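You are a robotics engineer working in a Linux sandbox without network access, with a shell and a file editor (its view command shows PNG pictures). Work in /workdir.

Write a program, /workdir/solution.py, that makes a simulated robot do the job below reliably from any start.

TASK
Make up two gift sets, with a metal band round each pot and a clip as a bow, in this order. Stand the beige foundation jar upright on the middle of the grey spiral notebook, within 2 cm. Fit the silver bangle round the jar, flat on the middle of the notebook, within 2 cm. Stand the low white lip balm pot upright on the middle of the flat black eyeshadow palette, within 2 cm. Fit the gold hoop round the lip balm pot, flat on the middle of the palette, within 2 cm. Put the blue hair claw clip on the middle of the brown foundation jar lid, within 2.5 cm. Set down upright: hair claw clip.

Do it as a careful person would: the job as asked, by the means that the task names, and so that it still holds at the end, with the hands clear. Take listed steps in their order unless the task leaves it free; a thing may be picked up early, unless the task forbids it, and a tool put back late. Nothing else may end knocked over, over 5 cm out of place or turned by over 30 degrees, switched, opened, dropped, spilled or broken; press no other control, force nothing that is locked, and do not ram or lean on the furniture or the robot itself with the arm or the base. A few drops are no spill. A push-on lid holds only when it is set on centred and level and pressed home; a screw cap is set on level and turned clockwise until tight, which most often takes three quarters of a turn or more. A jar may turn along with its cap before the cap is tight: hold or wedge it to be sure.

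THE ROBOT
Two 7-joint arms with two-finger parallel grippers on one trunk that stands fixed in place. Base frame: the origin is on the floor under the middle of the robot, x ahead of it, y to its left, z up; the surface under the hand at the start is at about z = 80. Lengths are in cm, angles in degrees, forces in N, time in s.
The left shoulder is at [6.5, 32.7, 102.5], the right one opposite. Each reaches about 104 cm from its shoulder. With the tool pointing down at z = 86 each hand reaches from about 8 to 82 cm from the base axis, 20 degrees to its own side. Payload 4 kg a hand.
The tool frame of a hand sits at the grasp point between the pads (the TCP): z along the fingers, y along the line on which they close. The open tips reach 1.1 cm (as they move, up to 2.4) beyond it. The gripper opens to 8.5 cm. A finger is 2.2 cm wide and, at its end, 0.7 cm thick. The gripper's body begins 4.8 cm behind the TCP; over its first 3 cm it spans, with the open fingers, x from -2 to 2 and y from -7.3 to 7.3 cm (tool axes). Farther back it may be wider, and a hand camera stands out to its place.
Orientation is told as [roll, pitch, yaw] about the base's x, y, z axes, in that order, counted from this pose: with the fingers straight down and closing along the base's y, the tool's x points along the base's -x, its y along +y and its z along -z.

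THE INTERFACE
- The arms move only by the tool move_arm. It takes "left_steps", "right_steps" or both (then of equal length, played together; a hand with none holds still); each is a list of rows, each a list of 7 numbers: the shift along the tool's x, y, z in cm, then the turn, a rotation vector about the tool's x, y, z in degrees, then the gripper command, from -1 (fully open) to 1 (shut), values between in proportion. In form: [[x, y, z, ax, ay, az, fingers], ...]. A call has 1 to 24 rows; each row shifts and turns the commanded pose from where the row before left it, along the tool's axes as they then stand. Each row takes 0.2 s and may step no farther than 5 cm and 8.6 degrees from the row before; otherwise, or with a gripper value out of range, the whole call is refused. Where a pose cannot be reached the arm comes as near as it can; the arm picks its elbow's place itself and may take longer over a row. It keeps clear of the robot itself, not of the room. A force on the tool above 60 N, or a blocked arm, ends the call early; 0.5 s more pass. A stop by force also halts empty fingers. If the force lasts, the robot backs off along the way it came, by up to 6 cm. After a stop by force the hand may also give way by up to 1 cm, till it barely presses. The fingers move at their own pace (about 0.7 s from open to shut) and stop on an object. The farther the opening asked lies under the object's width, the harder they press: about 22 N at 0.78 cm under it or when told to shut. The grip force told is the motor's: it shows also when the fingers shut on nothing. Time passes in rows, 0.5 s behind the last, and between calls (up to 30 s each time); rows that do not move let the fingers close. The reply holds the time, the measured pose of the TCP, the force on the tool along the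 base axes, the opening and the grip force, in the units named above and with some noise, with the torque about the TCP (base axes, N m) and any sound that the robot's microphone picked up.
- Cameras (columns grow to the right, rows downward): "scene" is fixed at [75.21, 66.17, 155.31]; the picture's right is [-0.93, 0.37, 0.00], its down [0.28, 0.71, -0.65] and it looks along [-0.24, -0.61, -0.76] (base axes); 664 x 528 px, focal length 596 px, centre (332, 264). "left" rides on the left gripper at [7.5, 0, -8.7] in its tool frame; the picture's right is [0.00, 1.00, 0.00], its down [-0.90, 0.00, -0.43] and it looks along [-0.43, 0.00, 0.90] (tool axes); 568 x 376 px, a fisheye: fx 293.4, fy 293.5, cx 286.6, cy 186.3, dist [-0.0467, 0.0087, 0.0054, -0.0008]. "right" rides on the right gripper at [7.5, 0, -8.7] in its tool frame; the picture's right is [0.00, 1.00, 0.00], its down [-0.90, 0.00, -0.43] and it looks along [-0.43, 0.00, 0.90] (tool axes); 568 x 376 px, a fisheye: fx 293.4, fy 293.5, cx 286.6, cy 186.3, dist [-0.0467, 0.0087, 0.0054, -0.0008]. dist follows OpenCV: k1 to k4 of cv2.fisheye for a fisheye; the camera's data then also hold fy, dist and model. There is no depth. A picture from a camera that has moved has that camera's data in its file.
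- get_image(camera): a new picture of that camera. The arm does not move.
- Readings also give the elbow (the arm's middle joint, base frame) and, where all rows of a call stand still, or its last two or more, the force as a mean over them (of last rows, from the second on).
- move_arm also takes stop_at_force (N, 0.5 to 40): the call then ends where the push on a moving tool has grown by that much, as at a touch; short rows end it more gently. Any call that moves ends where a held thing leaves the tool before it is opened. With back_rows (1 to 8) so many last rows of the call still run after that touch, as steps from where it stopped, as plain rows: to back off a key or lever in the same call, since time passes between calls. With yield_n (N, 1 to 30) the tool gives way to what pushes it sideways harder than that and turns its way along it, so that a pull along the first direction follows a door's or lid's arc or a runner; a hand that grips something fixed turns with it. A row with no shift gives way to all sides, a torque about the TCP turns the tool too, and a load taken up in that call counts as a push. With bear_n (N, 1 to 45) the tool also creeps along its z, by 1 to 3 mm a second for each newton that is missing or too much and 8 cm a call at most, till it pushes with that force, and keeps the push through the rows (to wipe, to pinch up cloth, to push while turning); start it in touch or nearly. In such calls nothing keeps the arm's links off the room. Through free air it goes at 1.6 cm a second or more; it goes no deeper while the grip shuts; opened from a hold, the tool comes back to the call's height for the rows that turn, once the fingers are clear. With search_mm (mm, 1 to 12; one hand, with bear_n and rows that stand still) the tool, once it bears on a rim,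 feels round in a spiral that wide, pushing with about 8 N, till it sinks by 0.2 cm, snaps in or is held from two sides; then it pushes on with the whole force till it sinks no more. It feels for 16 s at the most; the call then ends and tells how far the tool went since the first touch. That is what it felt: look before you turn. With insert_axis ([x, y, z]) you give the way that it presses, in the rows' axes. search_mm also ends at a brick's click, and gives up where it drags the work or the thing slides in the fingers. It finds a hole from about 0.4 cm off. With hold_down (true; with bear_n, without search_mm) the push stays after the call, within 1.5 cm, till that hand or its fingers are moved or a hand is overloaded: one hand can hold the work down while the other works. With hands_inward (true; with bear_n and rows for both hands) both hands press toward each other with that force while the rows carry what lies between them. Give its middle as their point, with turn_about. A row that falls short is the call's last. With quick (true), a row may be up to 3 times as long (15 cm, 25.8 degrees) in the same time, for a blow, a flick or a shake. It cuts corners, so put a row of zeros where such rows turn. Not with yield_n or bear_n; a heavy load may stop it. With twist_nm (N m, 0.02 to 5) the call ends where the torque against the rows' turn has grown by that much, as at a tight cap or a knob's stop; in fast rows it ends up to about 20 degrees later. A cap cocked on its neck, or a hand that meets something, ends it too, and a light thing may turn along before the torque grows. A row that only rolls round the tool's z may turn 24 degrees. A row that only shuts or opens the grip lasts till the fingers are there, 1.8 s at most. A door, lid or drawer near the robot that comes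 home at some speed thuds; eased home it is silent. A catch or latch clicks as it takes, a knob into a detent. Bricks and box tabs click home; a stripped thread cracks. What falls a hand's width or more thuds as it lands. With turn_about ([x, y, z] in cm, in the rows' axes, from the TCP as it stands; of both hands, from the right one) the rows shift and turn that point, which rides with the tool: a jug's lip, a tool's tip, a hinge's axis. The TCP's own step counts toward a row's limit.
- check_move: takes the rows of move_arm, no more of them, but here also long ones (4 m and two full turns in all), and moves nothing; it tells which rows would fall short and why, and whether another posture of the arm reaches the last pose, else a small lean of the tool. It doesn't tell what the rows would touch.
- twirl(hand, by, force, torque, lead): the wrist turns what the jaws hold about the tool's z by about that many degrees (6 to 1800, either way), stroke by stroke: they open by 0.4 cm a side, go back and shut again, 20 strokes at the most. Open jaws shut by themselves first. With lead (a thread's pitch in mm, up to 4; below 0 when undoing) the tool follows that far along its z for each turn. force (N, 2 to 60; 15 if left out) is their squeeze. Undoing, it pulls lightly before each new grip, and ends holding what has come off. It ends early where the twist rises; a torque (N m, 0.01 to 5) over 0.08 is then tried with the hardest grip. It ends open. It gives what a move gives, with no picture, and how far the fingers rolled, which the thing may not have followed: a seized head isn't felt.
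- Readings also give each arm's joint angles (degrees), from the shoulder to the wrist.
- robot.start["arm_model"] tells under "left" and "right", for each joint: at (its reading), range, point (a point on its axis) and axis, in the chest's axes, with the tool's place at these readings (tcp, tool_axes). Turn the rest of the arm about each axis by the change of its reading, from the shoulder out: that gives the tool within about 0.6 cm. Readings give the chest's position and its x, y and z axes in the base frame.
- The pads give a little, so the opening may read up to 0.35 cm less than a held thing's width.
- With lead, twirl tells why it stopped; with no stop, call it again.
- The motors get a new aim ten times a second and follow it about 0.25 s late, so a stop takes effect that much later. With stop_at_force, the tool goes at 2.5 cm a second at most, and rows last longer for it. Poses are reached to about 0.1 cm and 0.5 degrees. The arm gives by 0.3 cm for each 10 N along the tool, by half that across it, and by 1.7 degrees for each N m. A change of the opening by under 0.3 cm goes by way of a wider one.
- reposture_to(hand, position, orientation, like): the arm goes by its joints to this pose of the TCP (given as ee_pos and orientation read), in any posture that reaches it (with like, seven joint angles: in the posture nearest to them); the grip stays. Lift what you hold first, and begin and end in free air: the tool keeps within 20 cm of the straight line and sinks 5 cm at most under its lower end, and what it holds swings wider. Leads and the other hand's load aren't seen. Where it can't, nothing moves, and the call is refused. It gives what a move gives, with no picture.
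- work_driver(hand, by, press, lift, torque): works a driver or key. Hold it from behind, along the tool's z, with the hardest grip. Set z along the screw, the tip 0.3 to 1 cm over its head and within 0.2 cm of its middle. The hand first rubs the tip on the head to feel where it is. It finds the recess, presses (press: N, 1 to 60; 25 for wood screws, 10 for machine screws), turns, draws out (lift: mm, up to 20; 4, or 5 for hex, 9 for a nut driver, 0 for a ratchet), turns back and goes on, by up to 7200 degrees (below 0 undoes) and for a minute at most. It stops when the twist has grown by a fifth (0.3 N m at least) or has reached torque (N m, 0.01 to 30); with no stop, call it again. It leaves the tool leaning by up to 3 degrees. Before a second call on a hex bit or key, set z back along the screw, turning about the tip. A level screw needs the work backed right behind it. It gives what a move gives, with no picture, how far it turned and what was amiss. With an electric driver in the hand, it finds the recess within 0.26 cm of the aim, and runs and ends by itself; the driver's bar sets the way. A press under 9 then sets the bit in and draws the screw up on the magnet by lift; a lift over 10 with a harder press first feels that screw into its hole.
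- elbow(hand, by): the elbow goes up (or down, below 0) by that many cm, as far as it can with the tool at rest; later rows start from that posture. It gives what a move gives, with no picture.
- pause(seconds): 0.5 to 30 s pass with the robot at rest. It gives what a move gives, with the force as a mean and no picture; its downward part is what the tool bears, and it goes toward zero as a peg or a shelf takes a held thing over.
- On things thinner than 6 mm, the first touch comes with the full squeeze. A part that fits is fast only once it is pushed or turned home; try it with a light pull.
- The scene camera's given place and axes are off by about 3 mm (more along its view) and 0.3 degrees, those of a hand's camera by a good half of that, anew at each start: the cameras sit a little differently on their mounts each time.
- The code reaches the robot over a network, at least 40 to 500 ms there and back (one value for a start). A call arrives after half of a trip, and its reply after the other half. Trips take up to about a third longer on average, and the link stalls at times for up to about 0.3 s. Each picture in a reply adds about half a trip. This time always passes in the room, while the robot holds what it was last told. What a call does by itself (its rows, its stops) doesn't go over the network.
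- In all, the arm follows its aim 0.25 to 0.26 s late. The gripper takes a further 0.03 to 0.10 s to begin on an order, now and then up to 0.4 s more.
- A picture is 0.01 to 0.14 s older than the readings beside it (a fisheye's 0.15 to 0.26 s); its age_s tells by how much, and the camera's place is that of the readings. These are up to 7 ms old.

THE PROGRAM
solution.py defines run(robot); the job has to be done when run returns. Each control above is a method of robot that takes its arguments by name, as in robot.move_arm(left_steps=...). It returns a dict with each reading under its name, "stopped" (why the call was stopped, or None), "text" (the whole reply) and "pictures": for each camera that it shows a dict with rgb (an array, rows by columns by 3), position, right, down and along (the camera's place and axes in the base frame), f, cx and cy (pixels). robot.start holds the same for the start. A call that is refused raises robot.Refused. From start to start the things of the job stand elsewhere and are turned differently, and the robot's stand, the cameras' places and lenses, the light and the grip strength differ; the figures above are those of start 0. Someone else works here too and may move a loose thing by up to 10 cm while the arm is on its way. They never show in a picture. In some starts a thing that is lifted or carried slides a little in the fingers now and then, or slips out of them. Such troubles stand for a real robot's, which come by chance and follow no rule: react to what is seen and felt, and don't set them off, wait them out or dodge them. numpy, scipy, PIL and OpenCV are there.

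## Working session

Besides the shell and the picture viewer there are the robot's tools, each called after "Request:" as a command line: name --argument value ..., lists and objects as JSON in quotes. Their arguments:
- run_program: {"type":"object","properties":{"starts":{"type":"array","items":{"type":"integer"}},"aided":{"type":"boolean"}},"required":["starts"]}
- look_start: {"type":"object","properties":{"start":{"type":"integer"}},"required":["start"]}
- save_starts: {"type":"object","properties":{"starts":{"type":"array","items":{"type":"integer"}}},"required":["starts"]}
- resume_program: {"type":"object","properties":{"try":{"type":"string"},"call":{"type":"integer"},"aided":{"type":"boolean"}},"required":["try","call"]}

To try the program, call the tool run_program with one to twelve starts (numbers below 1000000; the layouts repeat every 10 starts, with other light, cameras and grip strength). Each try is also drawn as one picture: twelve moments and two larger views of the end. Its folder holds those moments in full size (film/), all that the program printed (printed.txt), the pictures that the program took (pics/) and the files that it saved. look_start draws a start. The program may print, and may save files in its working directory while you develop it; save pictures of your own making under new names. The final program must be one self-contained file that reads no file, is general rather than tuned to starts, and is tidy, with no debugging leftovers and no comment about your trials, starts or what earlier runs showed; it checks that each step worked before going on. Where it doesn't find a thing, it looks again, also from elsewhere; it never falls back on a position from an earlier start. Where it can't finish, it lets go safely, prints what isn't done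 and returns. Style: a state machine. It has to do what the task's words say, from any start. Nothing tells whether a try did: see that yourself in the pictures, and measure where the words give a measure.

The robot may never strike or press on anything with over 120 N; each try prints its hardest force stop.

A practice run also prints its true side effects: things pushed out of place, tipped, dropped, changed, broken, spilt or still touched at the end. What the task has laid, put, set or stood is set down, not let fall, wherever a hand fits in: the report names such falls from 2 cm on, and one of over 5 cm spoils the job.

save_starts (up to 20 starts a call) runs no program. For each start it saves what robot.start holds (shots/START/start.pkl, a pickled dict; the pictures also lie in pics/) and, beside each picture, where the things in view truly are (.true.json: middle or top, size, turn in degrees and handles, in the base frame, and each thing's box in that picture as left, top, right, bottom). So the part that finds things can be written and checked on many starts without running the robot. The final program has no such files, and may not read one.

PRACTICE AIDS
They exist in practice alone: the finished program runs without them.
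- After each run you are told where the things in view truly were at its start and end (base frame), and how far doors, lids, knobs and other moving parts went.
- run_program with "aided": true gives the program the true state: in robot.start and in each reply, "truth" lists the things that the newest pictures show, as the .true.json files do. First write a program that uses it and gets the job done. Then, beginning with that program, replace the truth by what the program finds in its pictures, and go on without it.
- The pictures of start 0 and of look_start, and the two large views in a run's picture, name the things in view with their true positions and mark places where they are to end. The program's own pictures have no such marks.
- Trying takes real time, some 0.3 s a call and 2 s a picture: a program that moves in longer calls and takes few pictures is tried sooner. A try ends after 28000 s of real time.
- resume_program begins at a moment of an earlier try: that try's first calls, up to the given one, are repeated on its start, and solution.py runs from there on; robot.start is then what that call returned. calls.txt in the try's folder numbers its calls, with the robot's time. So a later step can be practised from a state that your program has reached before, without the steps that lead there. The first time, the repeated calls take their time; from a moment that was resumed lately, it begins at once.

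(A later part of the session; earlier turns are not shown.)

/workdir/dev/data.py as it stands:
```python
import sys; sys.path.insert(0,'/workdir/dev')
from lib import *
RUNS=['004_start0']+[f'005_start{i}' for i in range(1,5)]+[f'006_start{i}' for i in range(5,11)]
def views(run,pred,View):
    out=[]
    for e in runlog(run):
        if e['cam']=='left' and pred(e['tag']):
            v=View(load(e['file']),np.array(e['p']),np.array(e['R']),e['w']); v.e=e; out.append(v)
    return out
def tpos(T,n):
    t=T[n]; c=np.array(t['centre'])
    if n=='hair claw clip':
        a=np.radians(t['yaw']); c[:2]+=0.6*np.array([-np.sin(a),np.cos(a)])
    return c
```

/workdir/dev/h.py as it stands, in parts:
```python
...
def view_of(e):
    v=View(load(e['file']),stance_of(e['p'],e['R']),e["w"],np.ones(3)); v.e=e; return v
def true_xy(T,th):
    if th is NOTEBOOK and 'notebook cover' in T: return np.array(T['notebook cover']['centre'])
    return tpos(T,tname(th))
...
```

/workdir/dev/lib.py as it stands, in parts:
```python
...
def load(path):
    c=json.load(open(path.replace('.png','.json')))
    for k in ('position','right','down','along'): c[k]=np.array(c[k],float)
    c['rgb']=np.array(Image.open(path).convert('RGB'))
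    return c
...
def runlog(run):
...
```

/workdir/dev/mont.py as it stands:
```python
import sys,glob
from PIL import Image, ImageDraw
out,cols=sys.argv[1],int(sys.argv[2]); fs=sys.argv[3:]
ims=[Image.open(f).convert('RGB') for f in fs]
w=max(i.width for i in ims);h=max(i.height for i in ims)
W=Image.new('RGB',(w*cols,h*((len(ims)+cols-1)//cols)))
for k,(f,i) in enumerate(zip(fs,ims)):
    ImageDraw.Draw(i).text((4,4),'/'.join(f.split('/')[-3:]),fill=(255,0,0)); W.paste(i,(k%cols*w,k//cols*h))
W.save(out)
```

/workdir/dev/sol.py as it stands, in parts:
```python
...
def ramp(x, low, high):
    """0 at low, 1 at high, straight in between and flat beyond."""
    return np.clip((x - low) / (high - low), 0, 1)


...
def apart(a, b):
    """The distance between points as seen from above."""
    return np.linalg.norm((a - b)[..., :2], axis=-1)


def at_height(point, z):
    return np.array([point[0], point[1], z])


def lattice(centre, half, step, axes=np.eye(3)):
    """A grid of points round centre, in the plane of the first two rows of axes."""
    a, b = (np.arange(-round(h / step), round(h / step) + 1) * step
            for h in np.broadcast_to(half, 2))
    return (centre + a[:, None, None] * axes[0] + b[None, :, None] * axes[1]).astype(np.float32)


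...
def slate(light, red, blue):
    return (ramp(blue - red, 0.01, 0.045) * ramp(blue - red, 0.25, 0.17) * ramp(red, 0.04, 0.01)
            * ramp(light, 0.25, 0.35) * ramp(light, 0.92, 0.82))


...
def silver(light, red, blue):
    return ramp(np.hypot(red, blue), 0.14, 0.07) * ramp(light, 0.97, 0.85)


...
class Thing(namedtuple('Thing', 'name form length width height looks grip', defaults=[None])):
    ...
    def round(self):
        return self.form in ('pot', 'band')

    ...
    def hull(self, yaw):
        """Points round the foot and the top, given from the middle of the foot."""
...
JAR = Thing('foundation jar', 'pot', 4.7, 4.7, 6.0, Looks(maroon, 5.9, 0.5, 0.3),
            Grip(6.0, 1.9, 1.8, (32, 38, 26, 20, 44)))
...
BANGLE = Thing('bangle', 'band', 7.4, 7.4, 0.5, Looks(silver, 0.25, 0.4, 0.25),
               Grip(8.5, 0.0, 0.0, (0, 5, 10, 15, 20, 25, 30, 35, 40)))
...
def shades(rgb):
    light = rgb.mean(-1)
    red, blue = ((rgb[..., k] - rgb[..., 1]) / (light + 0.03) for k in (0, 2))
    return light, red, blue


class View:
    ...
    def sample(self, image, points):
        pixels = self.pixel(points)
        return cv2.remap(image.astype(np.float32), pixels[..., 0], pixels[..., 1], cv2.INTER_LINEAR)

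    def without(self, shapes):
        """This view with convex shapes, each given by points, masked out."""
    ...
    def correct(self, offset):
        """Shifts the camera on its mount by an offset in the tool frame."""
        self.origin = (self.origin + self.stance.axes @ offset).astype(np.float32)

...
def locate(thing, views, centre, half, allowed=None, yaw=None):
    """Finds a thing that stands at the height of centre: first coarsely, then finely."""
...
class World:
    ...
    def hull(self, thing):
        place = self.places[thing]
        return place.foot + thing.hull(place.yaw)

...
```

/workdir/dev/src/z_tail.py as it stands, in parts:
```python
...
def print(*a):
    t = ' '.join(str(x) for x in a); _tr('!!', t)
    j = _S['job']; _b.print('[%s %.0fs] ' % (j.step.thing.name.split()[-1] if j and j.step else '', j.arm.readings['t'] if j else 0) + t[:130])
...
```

```bash
cd /workdir; cut -c1-190 runs/010_start0/trace.txt | grep -v "  mv" | head -220; cat dev/pics.py dev/h.py dev/lib.py dev/ed.py
```

```text
== PREPARE  t 0.0 cpu 1
  pic 0
== SURVEY  t 10.7 cpu 1
  pic 1
  pic 2
  pic 3
  pic 4
  pic 5
  see spiral notebook OK 0.63 [49.43, -2.13, 80.0] yaw 135 err [0.23, -0.33] tilt None yaw None z None
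  see eyeshadow palette OK 0.43 [54.93, 15.72, 80.0] yaw 67 err [0.03, -0.18] tilt 0 yaw 67.0 z [80.0, 80.9]
  pic 6
  pic 7
  see bangle OK 0.56 [63.38, 7.23, 80.0] yaw 0 err [0.08, -0.17] tilt 0 yaw -65.0 z [80.0, 80.5]
  see hoop OK 0.36 [72.83, 1.93, 80.0] yaw 0 err [0.13, -0.17] tilt 0 yaw -64.0 z [80.0, 80.3]
  see foundation jar OK 0.55 [73.58, 33.73, 80.0] yaw 0 err [0.08, -0.17] tilt 0 yaw -120.0 z [80.0, 85.6]
  see hair claw clip OK 0.69 [67.1, 16.23, 80.0] yaw 57 err [0.11, -0.03] tilt 0 yaw -125.0 z [80.0, 83.2]
  see lip balm pot OK 0.35 [71.73, 29.13, 80.0] yaw 0 err [0.13, -0.17] tilt 0 yaw -125.0 z [80.0, 82.2]
== CHOOSE  t 43.1 cpu 26
== FIND foundation jar t 43.1 cpu 26
  pic 8
  see foundation jar OK 0.37 [73.53, 33.68, 80.0] yaw 0 err [0.03, -0.22] tilt 0 yaw -120.0 z [80.0, 85.6]
== APPROACH foundation jar t 66.7 cpu 27
  grasp foundation jar [73.5, 33.8, 84.2] h-75 t32 cost 0.26 yaw 0
  pic 9
  see foundation jar OK 0.72 [73.38, 33.78, 80.0] yaw 0 err [-0.12, -0.12] tilt 0 yaw -120.0 z [80.0, 85.6]
== GRIP foundation jar t 73.4 cpu 28
== CARRY foundation jar t 78.3 cpu 28
  pic 10
  see spiral notebook OK 0.77 [48.88, -2.38, 80.0] yaw 135 err [-0.32, -0.58] tilt None yaw None z None
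== PUT foundation jar t 85.9 cpu 31
== CHECK foundation jar t 94.3 cpu 31
  pic 11
  see foundation jar OK 1.00 [48.83, -2.59, 81.1] yaw 1 err [-0.07, -0.19] tilt 0 yaw -119.0 z [81.1, 86.7]
  see spiral notebook OK 0.65 [48.98, -2.48, 80.0] yaw 135 err [-0.22, -0.68] tilt None yaw None z None
== CHOOSE foundation jar t 97.4 cpu 33
== FIND bangle t 97.4 cpu 33
  pic 12
  see bangle OK 0.63 [63.28, 7.23, 80.0] yaw 0 err [-0.02, -0.17] tilt 0 yaw -65.0 z [80.0, 80.5]
== APPROACH bangle t 104.7 cpu 34
  grasp bangle [63.28, 7.23, 81.08] h-21 t0 cost 0.06 yaw 294
  pic 13
  see bangle OK 0.44 [63.48, 7.28, 80.0] yaw 294 err [0.18, -0.12] tilt 0 yaw -65.0 z [80.0, 80.5]
== GRIP bangle t 111.2 cpu 36
== CARRY bangle t 116.9 cpu 36
  pic 14
  band [0.05, -0.0, 1.58] tilt 0 true ([-0.33, 0.0, 1.53], 0)
  see foundation jar OK 0.88 [49.08, -2.59, 81.1] yaw 1 err [0.18, -0.19] tilt 0 yaw -119.0 z [81.1, 86.7]
== PUT bangle t 121.6 cpu 37
== CHECK bangle t 131.2 cpu 37
  pic 15
  see bangle OK 0.21 [48.98, -2.45, 81.1] yaw 295 err [0.18, -0.15] tilt 0 yaw -64.0 z [81.1, 81.6]
  see foundation jar OK 0.74 [49.03, -2.54, 81.1] yaw 1 err [0.13, -0.14] tilt 0 yaw -119.0 z [81.1, 86.7]
  see spiral notebook OK 0.75 [49.48, -1.98, 80.0] yaw 135 err [0.28, -0.18] tilt None yaw None z None
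== CHOOSE bangle t 137.4 cpu 40
== FIND lip balm pot t 137.4 cpu 40
  pic 16
  see lip balm pot no 0.11 [70.28, 28.33, 80.0] yaw 0 err [-1.32, -0.97] tilt 0 yaw -125.0 z [80.0, 82.2]
  pic 17
  see lip balm pot OK 0.24 [71.78, 29.03, 80.0] yaw 0 err [0.18, -0.27] tilt 0 yaw -125.0 z [80.0, 82.2]
== APPROACH lip balm pot t 152.6 cpu 43
  grasp lip balm pot [71.72, 29.69, 82.74] h-85 t38 cost 0.93 yaw 0
  pic 18
  see lip balm pot OK 0.34 [71.38, 29.18, 80.0] yaw 0 err [-0.22, -0.12] tilt 0 yaw -125.0 z [80.0, 82.2]
== GRIP lip balm pot t 160.1 cpu 45
== CARRY lip balm pot t 165.7 cpu 45
  pic 19
  see eyeshadow palette OK 0.61 [54.78, 15.87, 80.0] yaw 67 err [-0.12, -0.03] tilt 0 yaw 67.0 z [80.0, 80.9]
== PUT lip balm pot t 172.7 cpu 46
== CHECK lip balm pot t 179.2 cpu 46
  pic 20
  see lip balm pot OK 0.94 [54.68, 15.71, 81.5] yaw 0 err [-0.12, -0.19] tilt 0 yaw -125.0 z [81.5, 83.7]
  see eyeshadow palette OK 0.62 [54.93, 15.72, 80.0] yaw 66 err [0.03, -0.18] tilt 0 yaw 67.0 z [80.0, 80.9]
== CHOOSE lip balm pot t 182.4 cpu 48
== FIND hoop t 182.4 cpu 48
  pic 21
  see hoop OK 0.66 [72.68, 1.93, 80.0] yaw 0 err [-0.02, -0.17] tilt 0 yaw -64.0 z [80.0, 80.3]
== APPROACH hoop t 189.0 cpu 49
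  grasp hoop [72.95, 1.83, 81.79] h-21 t15 cost 0.31 yaw 294
  pic 22
  see hoop OK 0.64 [72.83, 1.98, 80.0] yaw 294 err [0.13, -0.12] tilt 0 yaw -64.0 z [80.0, 80.3]
== GRIP hoop t 195.5 cpu 51
== CARRY hoop t 202.4 cpu 51
  pic 23
  band [-0.8, 0.1, 2.01] tilt 15 true ([-0.96, -0.02, 1.9], 0)
  see lip balm pot OK 0.66 [54.83, 15.76, 81.5] yaw 0 err [0.03, -0.14] tilt 0 yaw -125.0 z [81.5, 83.7]
== PUT hoop t 206.9 cpu 52
== CHECK hoop t 215.7 cpu 52
  pic 24
  see hoop OK 0.36 [54.75, 15.73, 81.5] yaw 295 err [0.05, -0.17] tilt 0 yaw -62.0 z [81.5, 81.8]
  see lip balm pot OK 0.83 [54.78, 15.71, 81.5] yaw 0 err [-0.02, -0.19] tilt 0 yaw -125.0 z [81.5, 83.7]
  see eyeshadow palette OK 0.55 [54.88, 15.72, 80.0] yaw 67 err [-0.02, -0.18] tilt 0 yaw 67.0 z [80.0, 80.9]
== CHOOSE hoop t 220.4 cpu 54
== FIND hair claw clip t 220.4 cpu 54
  pic 25
  see hair claw clip OK 0.66 [67.04, 15.99, 80.0] yaw 54 err [0.05, -0.27] tilt 0 yaw -125.0 z [80.0, 83.2]
== APPROACH hair claw clip t 226.4 cpu 55
  grasp hair claw clip [66.86, 15.74, 82.9] h54 t15 cost 0.28 yaw 54
  pic 26
  see hair claw clip OK 0.77 [67.34, 16.47, 80.0] yaw 54 err [0.35, 0.21] tilt 0 yaw -125.0 z [80.0, 83.2]
== GRIP hair claw clip t 235.7 cpu 57
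== CARRY hair claw clip t 241.6 cpu 57
  pic 27
  see foundation jar OK 0.81 [49.18, -2.19, 81.1] yaw 1 err [0.28, 0.21] tilt 0 yaw -119.0 z [81.1, 86.7]
== PUT hair claw clip t 247.8 cpu 57
== CHECK hair claw clip t 255.2 cpu 57
  pic 28
  see hair claw clip OK 0.72 [49.27, -2.58, 87.1] yaw 55 err [0.18, -0.23] tilt 0 yaw -125.0 z [87.1, 90.2]
  see foundation jar OK 0.32 [48.08, -1.64, 81.1] yaw 1 err [-0.82, 0.76] tilt 0 yaw -119.0 z [81.1, 86.7]
== CHOOSE hair claw clip t 261.1 cpu 59
== FIND foundation jar t 261.1 cpu 59
  pic 29
  see foundation jar OK 0.53 [49.03, -2.49, 81.1] yaw 1 err [0.13, -0.09] tilt 0 yaw -119.0 z [81.1, 86.7]
== CHOOSE foundation jar t 265.5 cpu 60
== REVIEW foundation jar t 265.5 cpu 60
  pic 30
  see foundation jar OK 0.43 [48.23, -2.24, 81.1] yaw 1 err [-0.67, 0.16] tilt 0 yaw -119.0 z [81.1, 86.7]
  see spiral notebook no 0.13 [49.48, -2.03, 80.0] yaw 135 err [0.28, -0.23] tilt None yaw None z None
  see bangle no 0.12 [48.43, -3.0, 81.1] yaw 295 err [-0.37, -0.7] tilt 0 yaw -64.0 z [81.1, 81.6]
  pic 31
  see bangle no 0.10 [48.38, -2.95, 81.1] yaw 295 err [-0.42, -0.65] tilt 0 yaw -64.0 z [81.1, 81.6]
  pic 32
  see bangle no 0.15 [48.63, -2.5, 81.1] yaw 295 err [-0.17, -0.2] tilt 0 yaw -64.0 z [81.1, 81.6]
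  see bangle no 0.10 [48.68, -2.5, 81.1] yaw 0 err [-0.12, -0.2] tilt 0 yaw -64.0 z [81.1, 81.6]
  pic 33
  see bangle no 0.14 [48.68, -2.5, 81.1] yaw 295 err [-0.12, -0.2] tilt 0 yaw -64.0 z [81.1, 81.6]
  see bangle no 0.09 [48.73, -2.45, 81.1] yaw 0 err [-0.07, -0.15] tilt 0 yaw -64.0 z [81.1, 81.6]
  pic 34
  pic 35
  pic 36
  pic 37
  pic 38
  pic 39
  pic 40
  see bangle no 0.14 [48.94, -2.52, 81.1] yaw 0 err [0.14, -0.22] tilt 0 yaw -64.0 z [81.1, 81.6]
!! Setback in REVIEW: the bangle is not to be seen
== RECOVER foundation jar t 318.8 cpu 77
== CHOOSE foundation jar t 324.0 cpu 77
== FIND bangle t 324.0 cpu 77
  pic 41
  see bangle no 0.13 [48.38, -3.0, 81.1] yaw 295 err [-0.42, -0.7] tilt 0 yaw -64.0 z [81.1, 81.6]
  pic 42
  see bangle no 0.15 [48.68, -2.45, 81.1] yaw 295 err [-0.12, -0.15] tilt 0 yaw -64.0 z [81.1, 81.6]
  see bangle no 0.09 [48.68, -2.45, 81.1] yaw 0 err [-0.12, -0.15] tilt 0 yaw -64.0 z [81.1, 81.6]
  pic 43
  see bangle no 0.15 [48.78, -2.45, 81.1] yaw 295 err [-0.02, -0.15] tilt 0 yaw -64.0 z [81.1, 81.6]
  see bangle no 0.09 [48.78, -2.45, 81.1] yaw 0 err [-0.02, -0.15] tilt 0 yaw -64.0 z [81.1, 81.6]
  pic 44
  pic 45
  pic 46
  pic 47
  pic 48
  pic 49
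  pic 50
  see bangle no 0.14 [86.01, 8.73, 80.0] yaw 0 err [37.21, 11.03] tilt 0 yaw -64.0 z [81.1, 81.6]
!! Setback in FIND: the bangle is not to be seen
== RECOVER bangle t 378.7 cpu 92
== CHOOSE bangle t 383.9 cpu 92
== FIND bangle t 383.9 cpu 92
  pic 51
  see bangle no 0.11 [48.38, -3.0, 81.1] yaw 295 err [-0.42, -0.7] tilt 0 yaw -64.0 z [81.1, 81.6]
  pic 52
  see bangle OK 0.20 [48.63, -2.5, 81.1] yaw 295 err [-0.17, -0.2] tilt 0 yaw -64.0 z [81.1, 81.6]
== CHOOSE bangle t 401.5 cpu 96
== REVIEW bangle t 401.5 cpu 96
  pic 53
  see lip balm pot OK 0.89 [54.63, 15.76, 81.5] yaw 0 err [-0.17, -0.14] tilt 0 yaw -125.0 z [81.5, 83.7]
  see eyeshadow palette OK 0.62 [54.73, 15.72, 80.0] yaw 67 err [-0.17, -0.18] tilt 0 yaw 67.0 z [80.0, 80.9]
  see hoop OK 0.43 [54.6, 15.73, 81.5] yaw 295 err [-0.1, -0.17] tilt 0 yaw -62.0 z [81.5, 81.8]
== CHOOSE bangle t 406.1 cpu 98
== LEAVE bangle t 406.1 cpu 98
!! Both gift sets are made up.
END 414.4 99.432558283
import sys; sys.path.insert(0,'/workdir/dev')
from lib import *
import subprocess
r=sys.argv[1]; L=runlog(r); idx=[int(a) for a in sys.argv[2:]]
for i in idx: print(i,L[i]['tag'],L[i]['file'][-12:])
subprocess.run(['python','/workdir/dev/mont.py','/workdir/v/a.png','3' if len(idx)>4 else '2',*[L[i]['file'] for i in idx]])
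import sys,time; sys.path.insert(0,'/workdir/dev')
from lib import load, runlog, Image, json, glob, pickle
from data import RUNS, tpos
from sol import *
import sol
NAMES={'hoop':'hoop earring'}
def tname(th): return NAMES.get(th.name,th.name)
def stance_of(p,R):
    R=np.array(R); return Stance(np.array(p),bearing(np.cross(UP,R[:,1])),np.degrees(np.arctan2(R[2,0],-R[2,2])))
def view_of(e):
    v=View(load(e['file']),stance_of(e['p'],e['R']),e["w"],np.ones(3)); v.e=e; return v
def true_xy(T,th):
    if th is NOTEBOOK and 'notebook cover' in T: return np.array(T['notebook cover']['centre'])
    return tpos(T,tname(th))
def show(H,marks=(),scale=3):
    im=cv2.applyColorMap(np.clip(np.sqrt(np.maximum(H-80,0)/45)*255,0,255).astype(np.uint8),cv2.COLORMAP_TURBO)[...,::-1]
    im=np.ascontiguousarray(cv2.resize(im,None,fx=scale,fy=scale,interpolation=cv2.INTER_NEAREST))
    for P,col in marks:
        for q in np.atleast_2d(P):
            i,j=((q[:2]-GRID[0,0,:2])/CELL+0.5)*scale; cv2.circle(im,(int(j),int(i)),0,col,-1)
    return im[::-1,::-1][40*scale:205*scale,65*scale:255*scale]
def survey(run):
    log=[e for e in runlog(run) if e['cam']=='left']
    V=[view_of(e) for e in log if e['tag']=='home' or e['tag'].startswith('survey')]
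    t0=Table(V[:1]); off=camera_offset(V[:6])
    for v in V: v.correct(off)
    t=Table(V[:6]); W=World(t)
    for v in V: W.carve(v)
    return log,V,t0,t,W,off
import numpy as np, cv2, json, pickle, glob
from PIL import Image
def load(path):
    c=json.load(open(path.replace('.png','.json')))
    for k in ('position','right','down','along'): c[k]=np.array(c[k],float)
    c['rgb']=np.array(Image.open(path).convert('RGB'))
    return c
def proj(c,P):
    d=np.asarray(P,float)-c['position']
    x,y,z=d@c['right'],d@c['down'],d@c['along']
    if c.get('model')=='fisheye':
        r=np.hypot(x,y)+1e-9; th=np.arctan2(r,z); k=c['dist']; t2=th*th
        s=th*(1+t2*(k[0]+t2*(k[1]+t2*(k[2]+t2*k[3]))))/r
        return np.stack([c['cx']+c['f']*x*s,c['cy']+c['fy']*y*s],-1)
    return np.stack([c['cx']+c['f']*x/z,c['cy']+c['f']*y/z],-1)
def ray(c,uv):
    uv=np.asarray(uv,float)
    x=(uv[...,0]-c['cx'])/c['f']; y=(uv[...,1]-c['cy'])/c.get('fy',c['f']); z=np.ones_like(x)
    if c.get('model')=='fisheye':
        rd=np.hypot(x,y)+1e-12; th=rd.copy(); k=c['dist']
        for _ in range(10):
            t2=th*th; th=rd/(1+t2*(k[0]+t2*(k[1]+t2*(k[2]+t2*k[3]))))
        x,y,z=x/rd*np.sin(th),y/rd*np.sin(th),np.cos(th)
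    d=x[...,None]*c['right']+y[...,None]*c['down']+z[...,None]*c['along']
    return d/np.linalg.norm(d,axis=-1,keepdims=True)
def onz(c,uv,z):
    d=ray(c,uv); return c['position']+d*((z-c['position'][2])/d[...,2])[...,None]
def ortho(c,x0,x1,y0,y1,z,res):
    # picture: up = +x, left = +y
    xs=np.arange(x1,x0,-res); ys=np.arange(y1,y0,-res)
    X,Y=np.meshgrid(xs,ys,indexing='ij')
    uv=proj(c,np.stack([X,Y,np.full_like(X,z)],-1)).astype(np.float32)
    return cv2.remap(c['rgb'],uv[...,0],uv[...,1],cv2.INTER_CUBIC)
def truth(s):
    T={}
    for c in ['scene','left','right']:
        for t in json.load(open(f'/workdir/shots/{s}/pics/000_{c}.true.json'))['things']:
            k=t['name']
            if k=='hair claw clip' and t['size'][0]<4: k='other clip'
            T[k]=t
    return T
def tri(rays):
    A=np.zeros((3,3));b=np.zeros(3)
    for o,d in rays:
        M=np.eye(3)-np.outer(d,d);A+=M;b+=M@o
    return np.linalg.solve(A,b)
def runlog(run):
    log=json.load(open(f'/workdir/runs/{run}/log.json'))
    fs=sorted(f for f in glob.glob(f'/workdir/runs/{run}/pics/*.png') if '/000_' not in f)
    assert len(fs)==len(log),(run,len(fs),len(log))
    for e,f in zip(log,fs):
        assert e['cam'] in f
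        e['file']=f; e['run']=run
    return log
def sub(f,a,b):
    f='/workdir/dev/src/'+f; s=open(f).read(); assert s.count(a)==1,(f,a,s.count(a)); open(f,'w').write(s.replace(a,b))
def between(f,a,b,new):
    f='/workdir/dev/src/'+f; s=open(f).read(); i=s.index(a); j=s.index(b,i); open(f,'w').write(s[:i]+new+s[j:])
```

```bash
cd /workdir; python dev/pics.py 010_start0 8 15 16 17 28 29 30 31 32; ls runs/010_start0
```

```text
8 find foundation jar 037_left.png
15 check bangle 096_left.png
16 find lip balm pot 101_left.png
17 find lip balm pot 106_left.png
28 check hair claw clip 192_left.png
29 find foundation jar 197_left.png
30 review foundation jar 200_left.png
31 review foundation jar 203_left.png
32 review foundation jar 208_left.png
calls.txt
film
film.png
heights.npy
log.json
pics
printed.txt
solution.py
trace.txt
```

View /workdir/v/a.png

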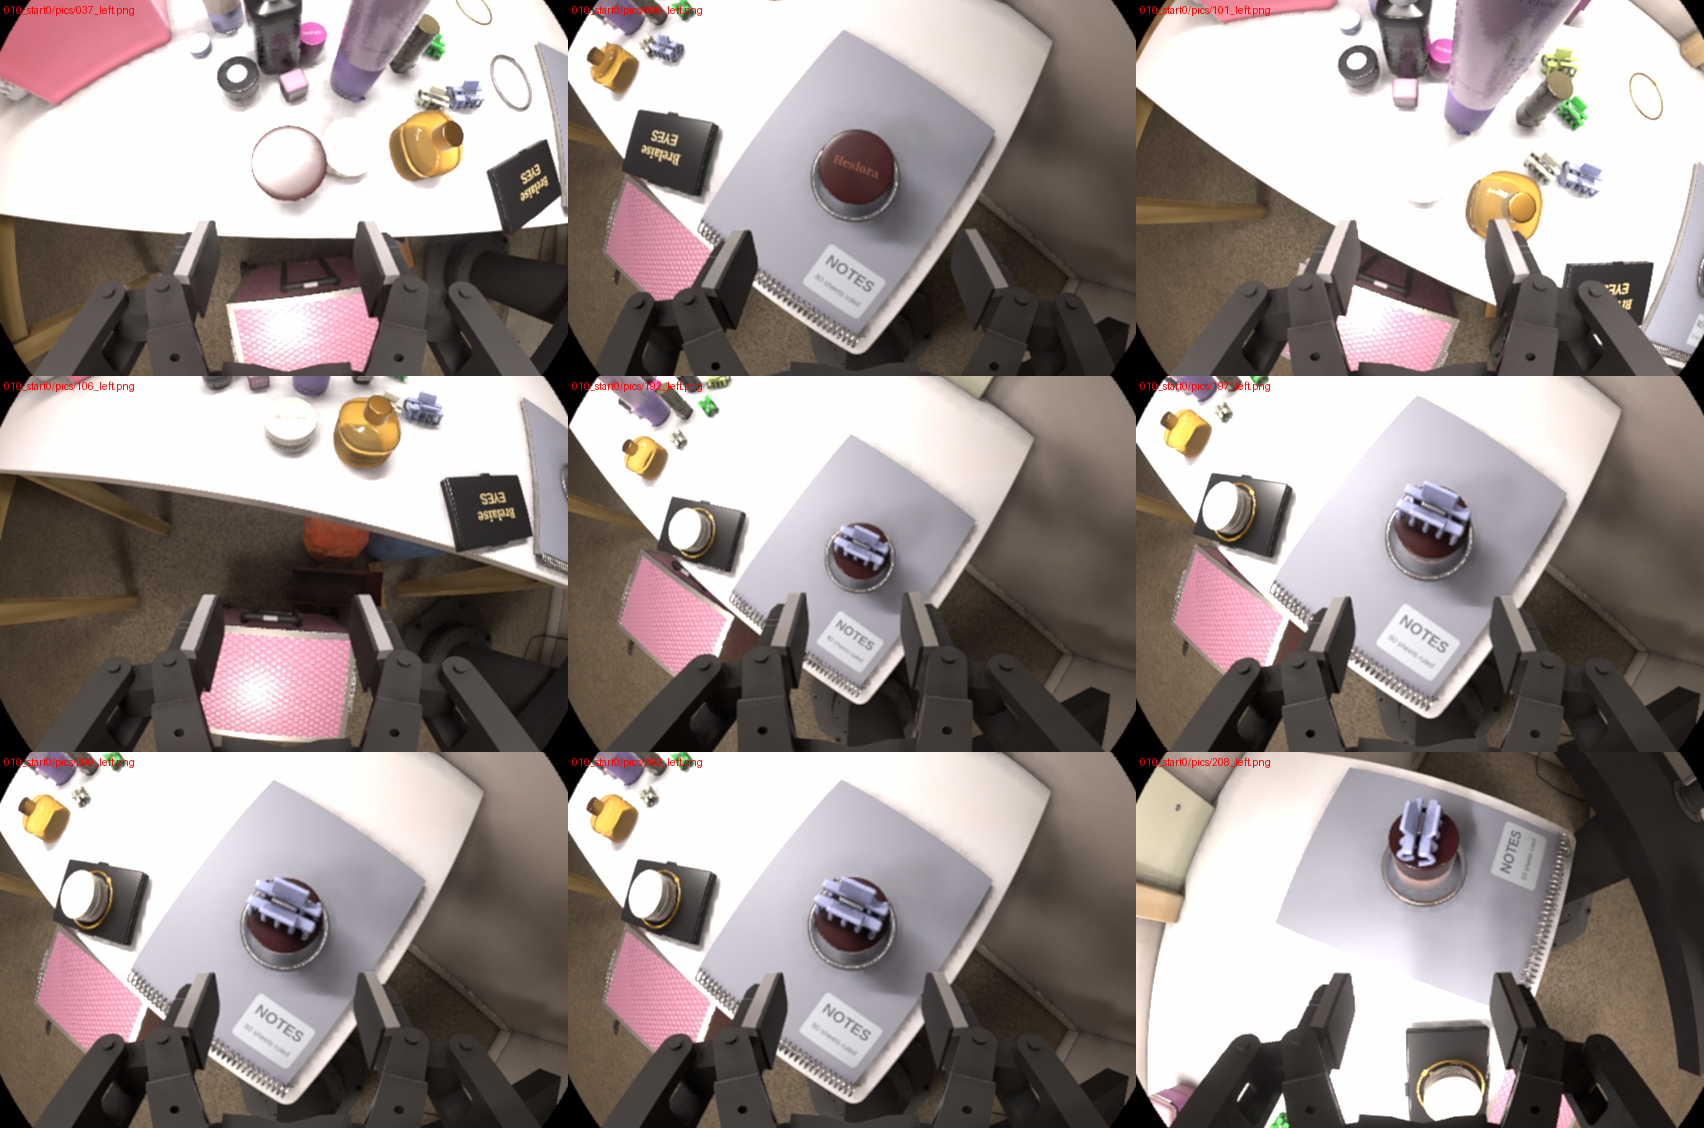

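```bash
cd /workdir; cat > dev/t5.py <<'E'
from h import *
import sol
L=runlog('010_start0')
def mk(i):
    v=view_of(L[i]); v.correct(np.array(L[i]['off'])); return v
def s2(l,r,b): return silver(l,r,b)*(1-slate(l,r,b))
def s3(l,r,b): return ramp(np.hypot(r,b),0.14,0.07)*ramp(l,0.97,0.85)*ramp(b-r,0.06,0.02)
for i in (12,13,15,29,30,32,33):
    v=mk(i); T=L[i]['truth']; c=true_xy(T,BANGLE); j=true_xy(T,JAR)
    z=80 if c[2]<81 else 81.1
    vm=v.without([at_height(j,z)+JAR.hull(0)]) if z>80 else v
    out=[]
    for col in (silver,s2,s3):
        for blind in (0.4,1):
            th=BANGLE._replace(looks=BANGLE.looks._replace(colour=col,blind=blind))
            p=locate(th,[vm],at_height(c,z),1.2); out.append('%.2f(%.2f)'%(p.score,apart(p.foot,c)))
    print(i,L[i]['tag'],out)
v=mk(15); c=true_xy(L[15]['truth'],BANGLE)
P=lattice(at_height(c,81.35),6,0.025)
ims=[]
for i in (15,32):
    v=mk(i); im=v.sample(v.rgb,P); l,r,b=shades(im)
    ims.append(np.hstack([im,np.dstack([silver(l,r,b)]*3),np.dstack([s2(l,r,b)]*3)]))
Image.fromarray((np.vstack(ims)*255).astype(np.uint8)).save('/workdir/v/a.png')
E
cd dev; python t5.py
```

```text
12 find bangle ['0.64(0.21)', '0.64(0.21)', '0.64(0.21)', '0.64(0.21)', '0.64(0.21)', '0.64(0.21)']
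13 approach bangle ['0.43(0.21)', '0.55(0.21)', '0.43(0.21)', '0.55(0.21)', '0.43(0.21)', '0.55(0.21)']
15 check bangle ['0.22(0.21)', '0.44(0.21)', '0.44(0.21)', '0.44(0.21)', '0.44(0.21)', '0.44(0.21)']
29 find foundation jar ['0.16(0.29)', '0.39(0.29)', '0.16(0.29)', '0.39(0.29)', '0.16(0.29)', '0.39(0.29)']
30 review foundation jar ['0.18(0.25)', '0.45(0.25)', '0.19(0.25)', '0.45(0.25)', '0.18(0.25)', '0.45(0.25)']
32 review foundation jar ['0.19(0.25)', '0.48(0.25)', '0.19(0.25)', '0.48(0.25)', '0.19(0.25)', '0.48(0.25)']
33 review foundation jar ['0.18(0.27)', '0.45(0.27)', '0.45(0.27)', '0.45(0.27)', '0.45(0.27)', '0.45(0.27)']
```

View /workdir/v/a.png

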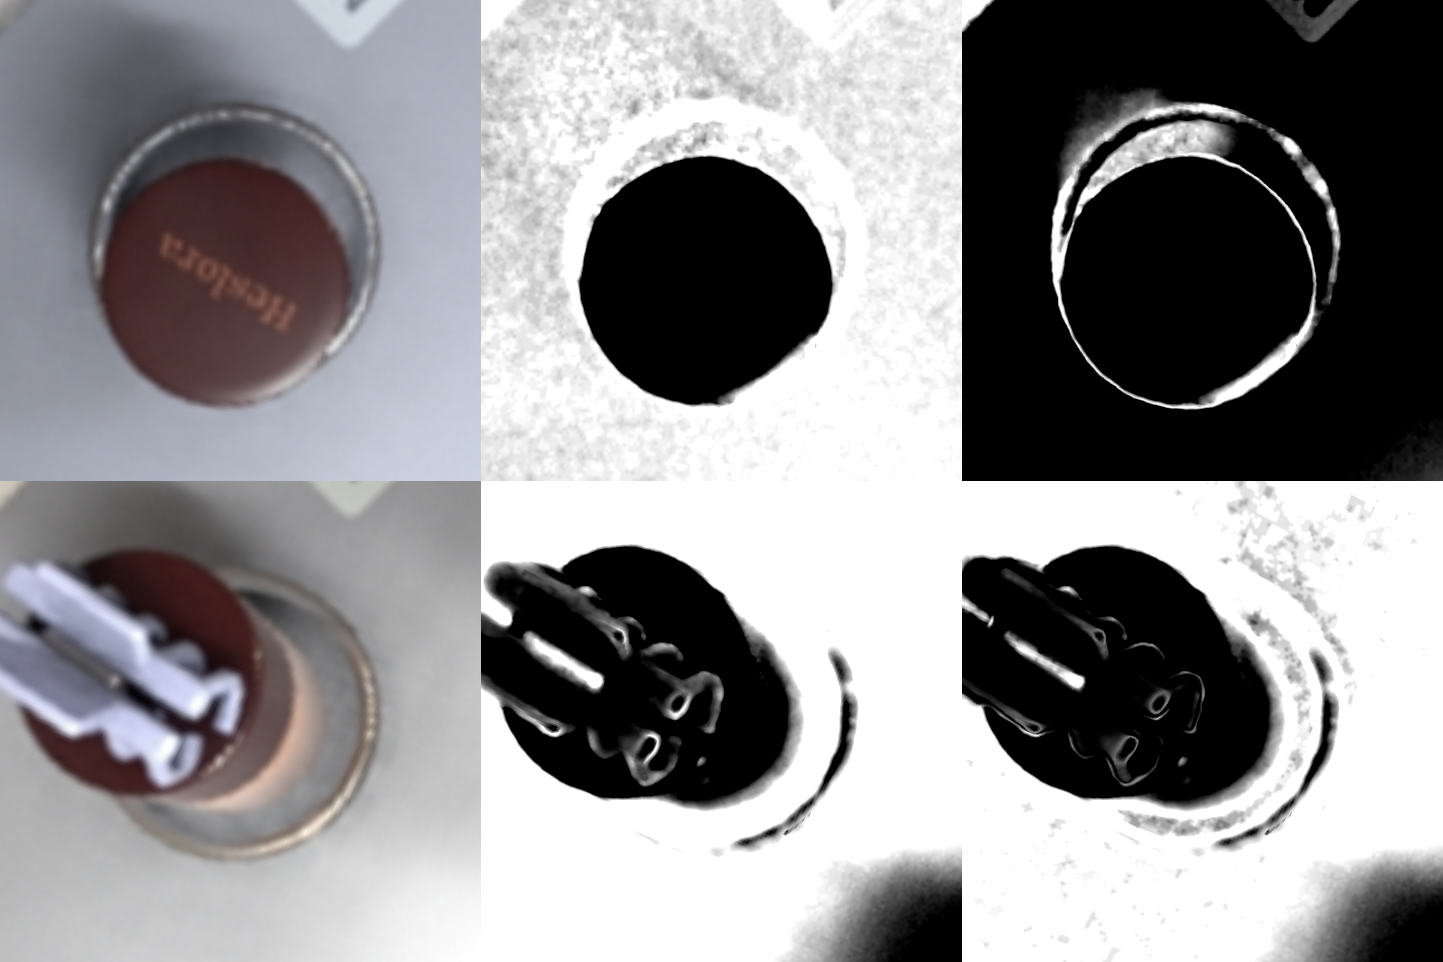

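```bash
cd /workdir/dev; cat > t6.py <<'E'
from h import *
for r in ['010_start0','005_start3','006_start7']:
    L=[e for e in runlog(r) if e['cam']=='left']
    print(r)
    for i,e in enumerate(L[:34]):
        v=view_of(e); raw=load(e['file'])['rgb']
        print(i,e['tag'][:14],np.round(v.cast,3), 'sat %.2f'%((raw.min(-1)>250)[v.clear].mean()), end=' | ' if i%2==0 else '\n')
    print()
E
python t6.py
```

```text
010_start0
0 prepare [1.041 0.99  0.967] sat 0.14 | 1 survey [1.048 0.987 0.967] sat 0.31
2 survey [1.047 0.988 0.965] sat 0.32 | 3 survey [1.043 0.989 0.968] sat 0.29
4 survey [1.037 0.99  0.973] sat 0.22 | 5 survey [1.024 0.988 0.985] sat 0.22
6 survey [1.045 0.987 0.965] sat 0.33 | 7 survey [1.053 0.988 0.958] sat 0.38
8 find foundatio [1.035 0.986 0.979] sat 0.47 | 9 approach found [1.035 0.986 0.979] sat 0.35
10 carry foundati [1.046 0.988 0.965] sat 0.18 | 11 check foundati [1.026 0.986 0.982] sat 0.20
12 find bangle [1.042 0.988 0.97 ] sat 0.45 | 13 approach bangl [1.039 0.99  0.97 ] sat 0.33
14 carry bangle [1.03 0.99 0.98] sat 0.14 | 15 check bangle [1.042 0.989 0.969] sat 0.15
16 find lip balm  [1.029 0.98  0.987] sat 0.55 | 17 find lip balm  [1.032 0.99  0.979] sat 0.28
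18 approach lip b [1.037 0.986 0.981] sat 0.33 | 19 carry lip balm [1.033 0.992 0.977] sat 0.40
20 check lip balm [1.031 0.99  0.979] sat 0.32 | 21 find hoop [1.05  0.989 0.961] sat 0.37
22 approach hoop [1.044 0.99  0.966] sat 0.39 | 23 carry hoop [1.037 0.99  0.974] sat 0.39
24 check hoop [1.031 0.99  0.979] sat 0.35 | 25 find hair claw [1.034 0.99  0.976] sat 0.28
26 approach hair  [1.031 0.989 0.979] sat 0.37 | 27 carry hair cla [1.002 0.984 1.014] sat 0.12
28 check hair cla [1.016 0.987 0.992] sat 0.21 | 29 find foundatio [1.    0.977 1.022] sat 0.20
30 review foundat [1.002 0.979 1.02 ] sat 0.19 | 31 review foundat [1.003 0.987 1.009] sat 0.18
32 review foundat [1.    0.976 1.025] sat 0.22 | 33 review foundat [1.026 0.99  0.982] sat 0.25

005_start3
0 home [1.016 1.003 0.981] sat 0.13 | 1 survey [1.008 1.    0.99 ] sat 0.00
2 survey [1.006 1.    0.991] sat 0.00 | 3 survey [1.012 1.003 0.985] sat 0.12
4 survey [1.004 1.001 0.994] sat 0.00 | 5 survey [1.001 1.    0.997] sat 0.00
6 survey2 [1.005 1.001 0.993] sat 0.00 | 7 hover foundati [1.006 1.    0.993] sat 0.00
8 pre foundation [1.006 1.001 0.991] sat 0.00 | 9 held foundatio [1.009 1.001 0.988] sat 0.00
10 lifted foundat [1.008 1.001 0.989] sat 0.00 | 11 high foundatio [1.001 1.001 0.997] sat 0.03
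12 over foundatio [1.    1.001 1.   ] sat 0.00 | 13 after foundati [0.999 1.    1.003] sat 0.01
14 hover bangle [1.005 1.003 0.992] sat 0.05 | 15 pre bangle [1.005 1.003 0.991] sat 0.00
16 held bangle [1.009 1.004 0.986] sat 0.06 | 17 lifted bangle [1.005 1.003 0.991] sat 0.00
18 high bangle [1.011 1.005 0.985] sat 0.16 | 19 over bangle [0.998 1.    1.002] sat 0.00
20 after bangle [1.008 1.004 0.988] sat 0.14 | 21 hover lip balm [1.005 1.001 0.994] sat 0.00
22 pre lip balm p [1.006 1.002 0.991] sat 0.00 | 23 held lip balm  [1.007 1.003 0.989] sat 0.00
24 lifted lip bal [1.007 1.003 0.989] sat 0.00 | 25 high lip balm  [1.006 1.003 0.991] sat 0.00
26 over lip balm  [1.01  1.004 0.986] sat 0.06 | 27 after lip balm [1.006 1.003 0.992] sat 0.03
28 hover hoop ear [1.013 1.003 0.985] sat 0.14 | 29 pre hoop earri [1.004 1.    0.994] sat 0.00
30 held hoop earr [1.003 1.002 0.995] sat 0.00 | 31 lifted hoop ea [1.01  1.001 0.988] sat 0.09
32 high hoop earr [1.001 1.    0.997] sat 0.00 | 33 over hoop earr [1.004 1.001 0.994] sat 0.00

006_start7
0 home [0.997 0.995 1.008] sat 0.06 | 1 survey [1.    0.991 1.008] sat 0.02
2 survey [0.996 0.993 1.01 ] sat 0.00 | 3 survey [1.001 0.993 1.005] sat 0.22
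4 survey [0.994 0.996 1.009] sat 0.03 | 5 survey [0.995 0.994 1.011] sat 0.11
6 survey2 [0.997 0.993 1.01 ] sat 0.17 | 7 hover foundati [0.994 0.994 1.011] sat 0.00
8 pre foundation [0.996 0.992 1.013] sat 0.01 | 9 held foundatio [0.999 0.99  1.012] sat 0.02
10 lifted foundat [0.996 0.991 1.013] sat 0.00 | 11 high foundatio [0.997 0.994 1.01 ] sat 0.11
12 over foundatio [0.993 0.994 1.012] sat 0.00 | 13 after foundati [0.995 0.994 1.011] sat 0.06
14 hover bangle [0.995 0.994 1.011] sat 0.00 | 15 pre bangle [0.996 0.993 1.011] sat 0.00
16 held bangle [0.997 0.993 1.012] sat 0.00 | 17 lifted bangle [0.999 0.992 1.01 ] sat 0.15
18 high bangle [0.993 0.996 1.011] sat 0.00 | 19 over bangle [0.994 0.994 1.012] sat 0.01
20 after bangle [0.993 0.995 1.012] sat 0.00 | 21 hover lip balm [0.993 0.994 1.013] sat 0.00
22 pre lip balm p [0.994 0.993 1.014] sat 0.01 | 23 held lip balm  [0.994 0.993 1.014] sat 0.00
24 lifted lip bal [0.995 0.993 1.013] sat 0.01 | 25 high lip balm  [0.995 0.994 1.011] sat 0.00
26 over lip balm  [0.994 0.995 1.012] sat 0.00 | 27 after lip balm [0.994 0.994 1.012] sat 0.00
28 hover hoop ear [0.993 0.995 1.013] sat 0.00 | 29 pre hoop earri [0.993 0.995 1.012] sat 0.00
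30 held hoop earr [0.993 0.994 1.012] sat 0.01 | 31 lost [0.993 0.994 1.012] sat 0.01
32 relook [0.993 0.995 1.012] sat 0.00 | 33 hover hoop ear [0.993 0.994 1.013] sat 0.00
```

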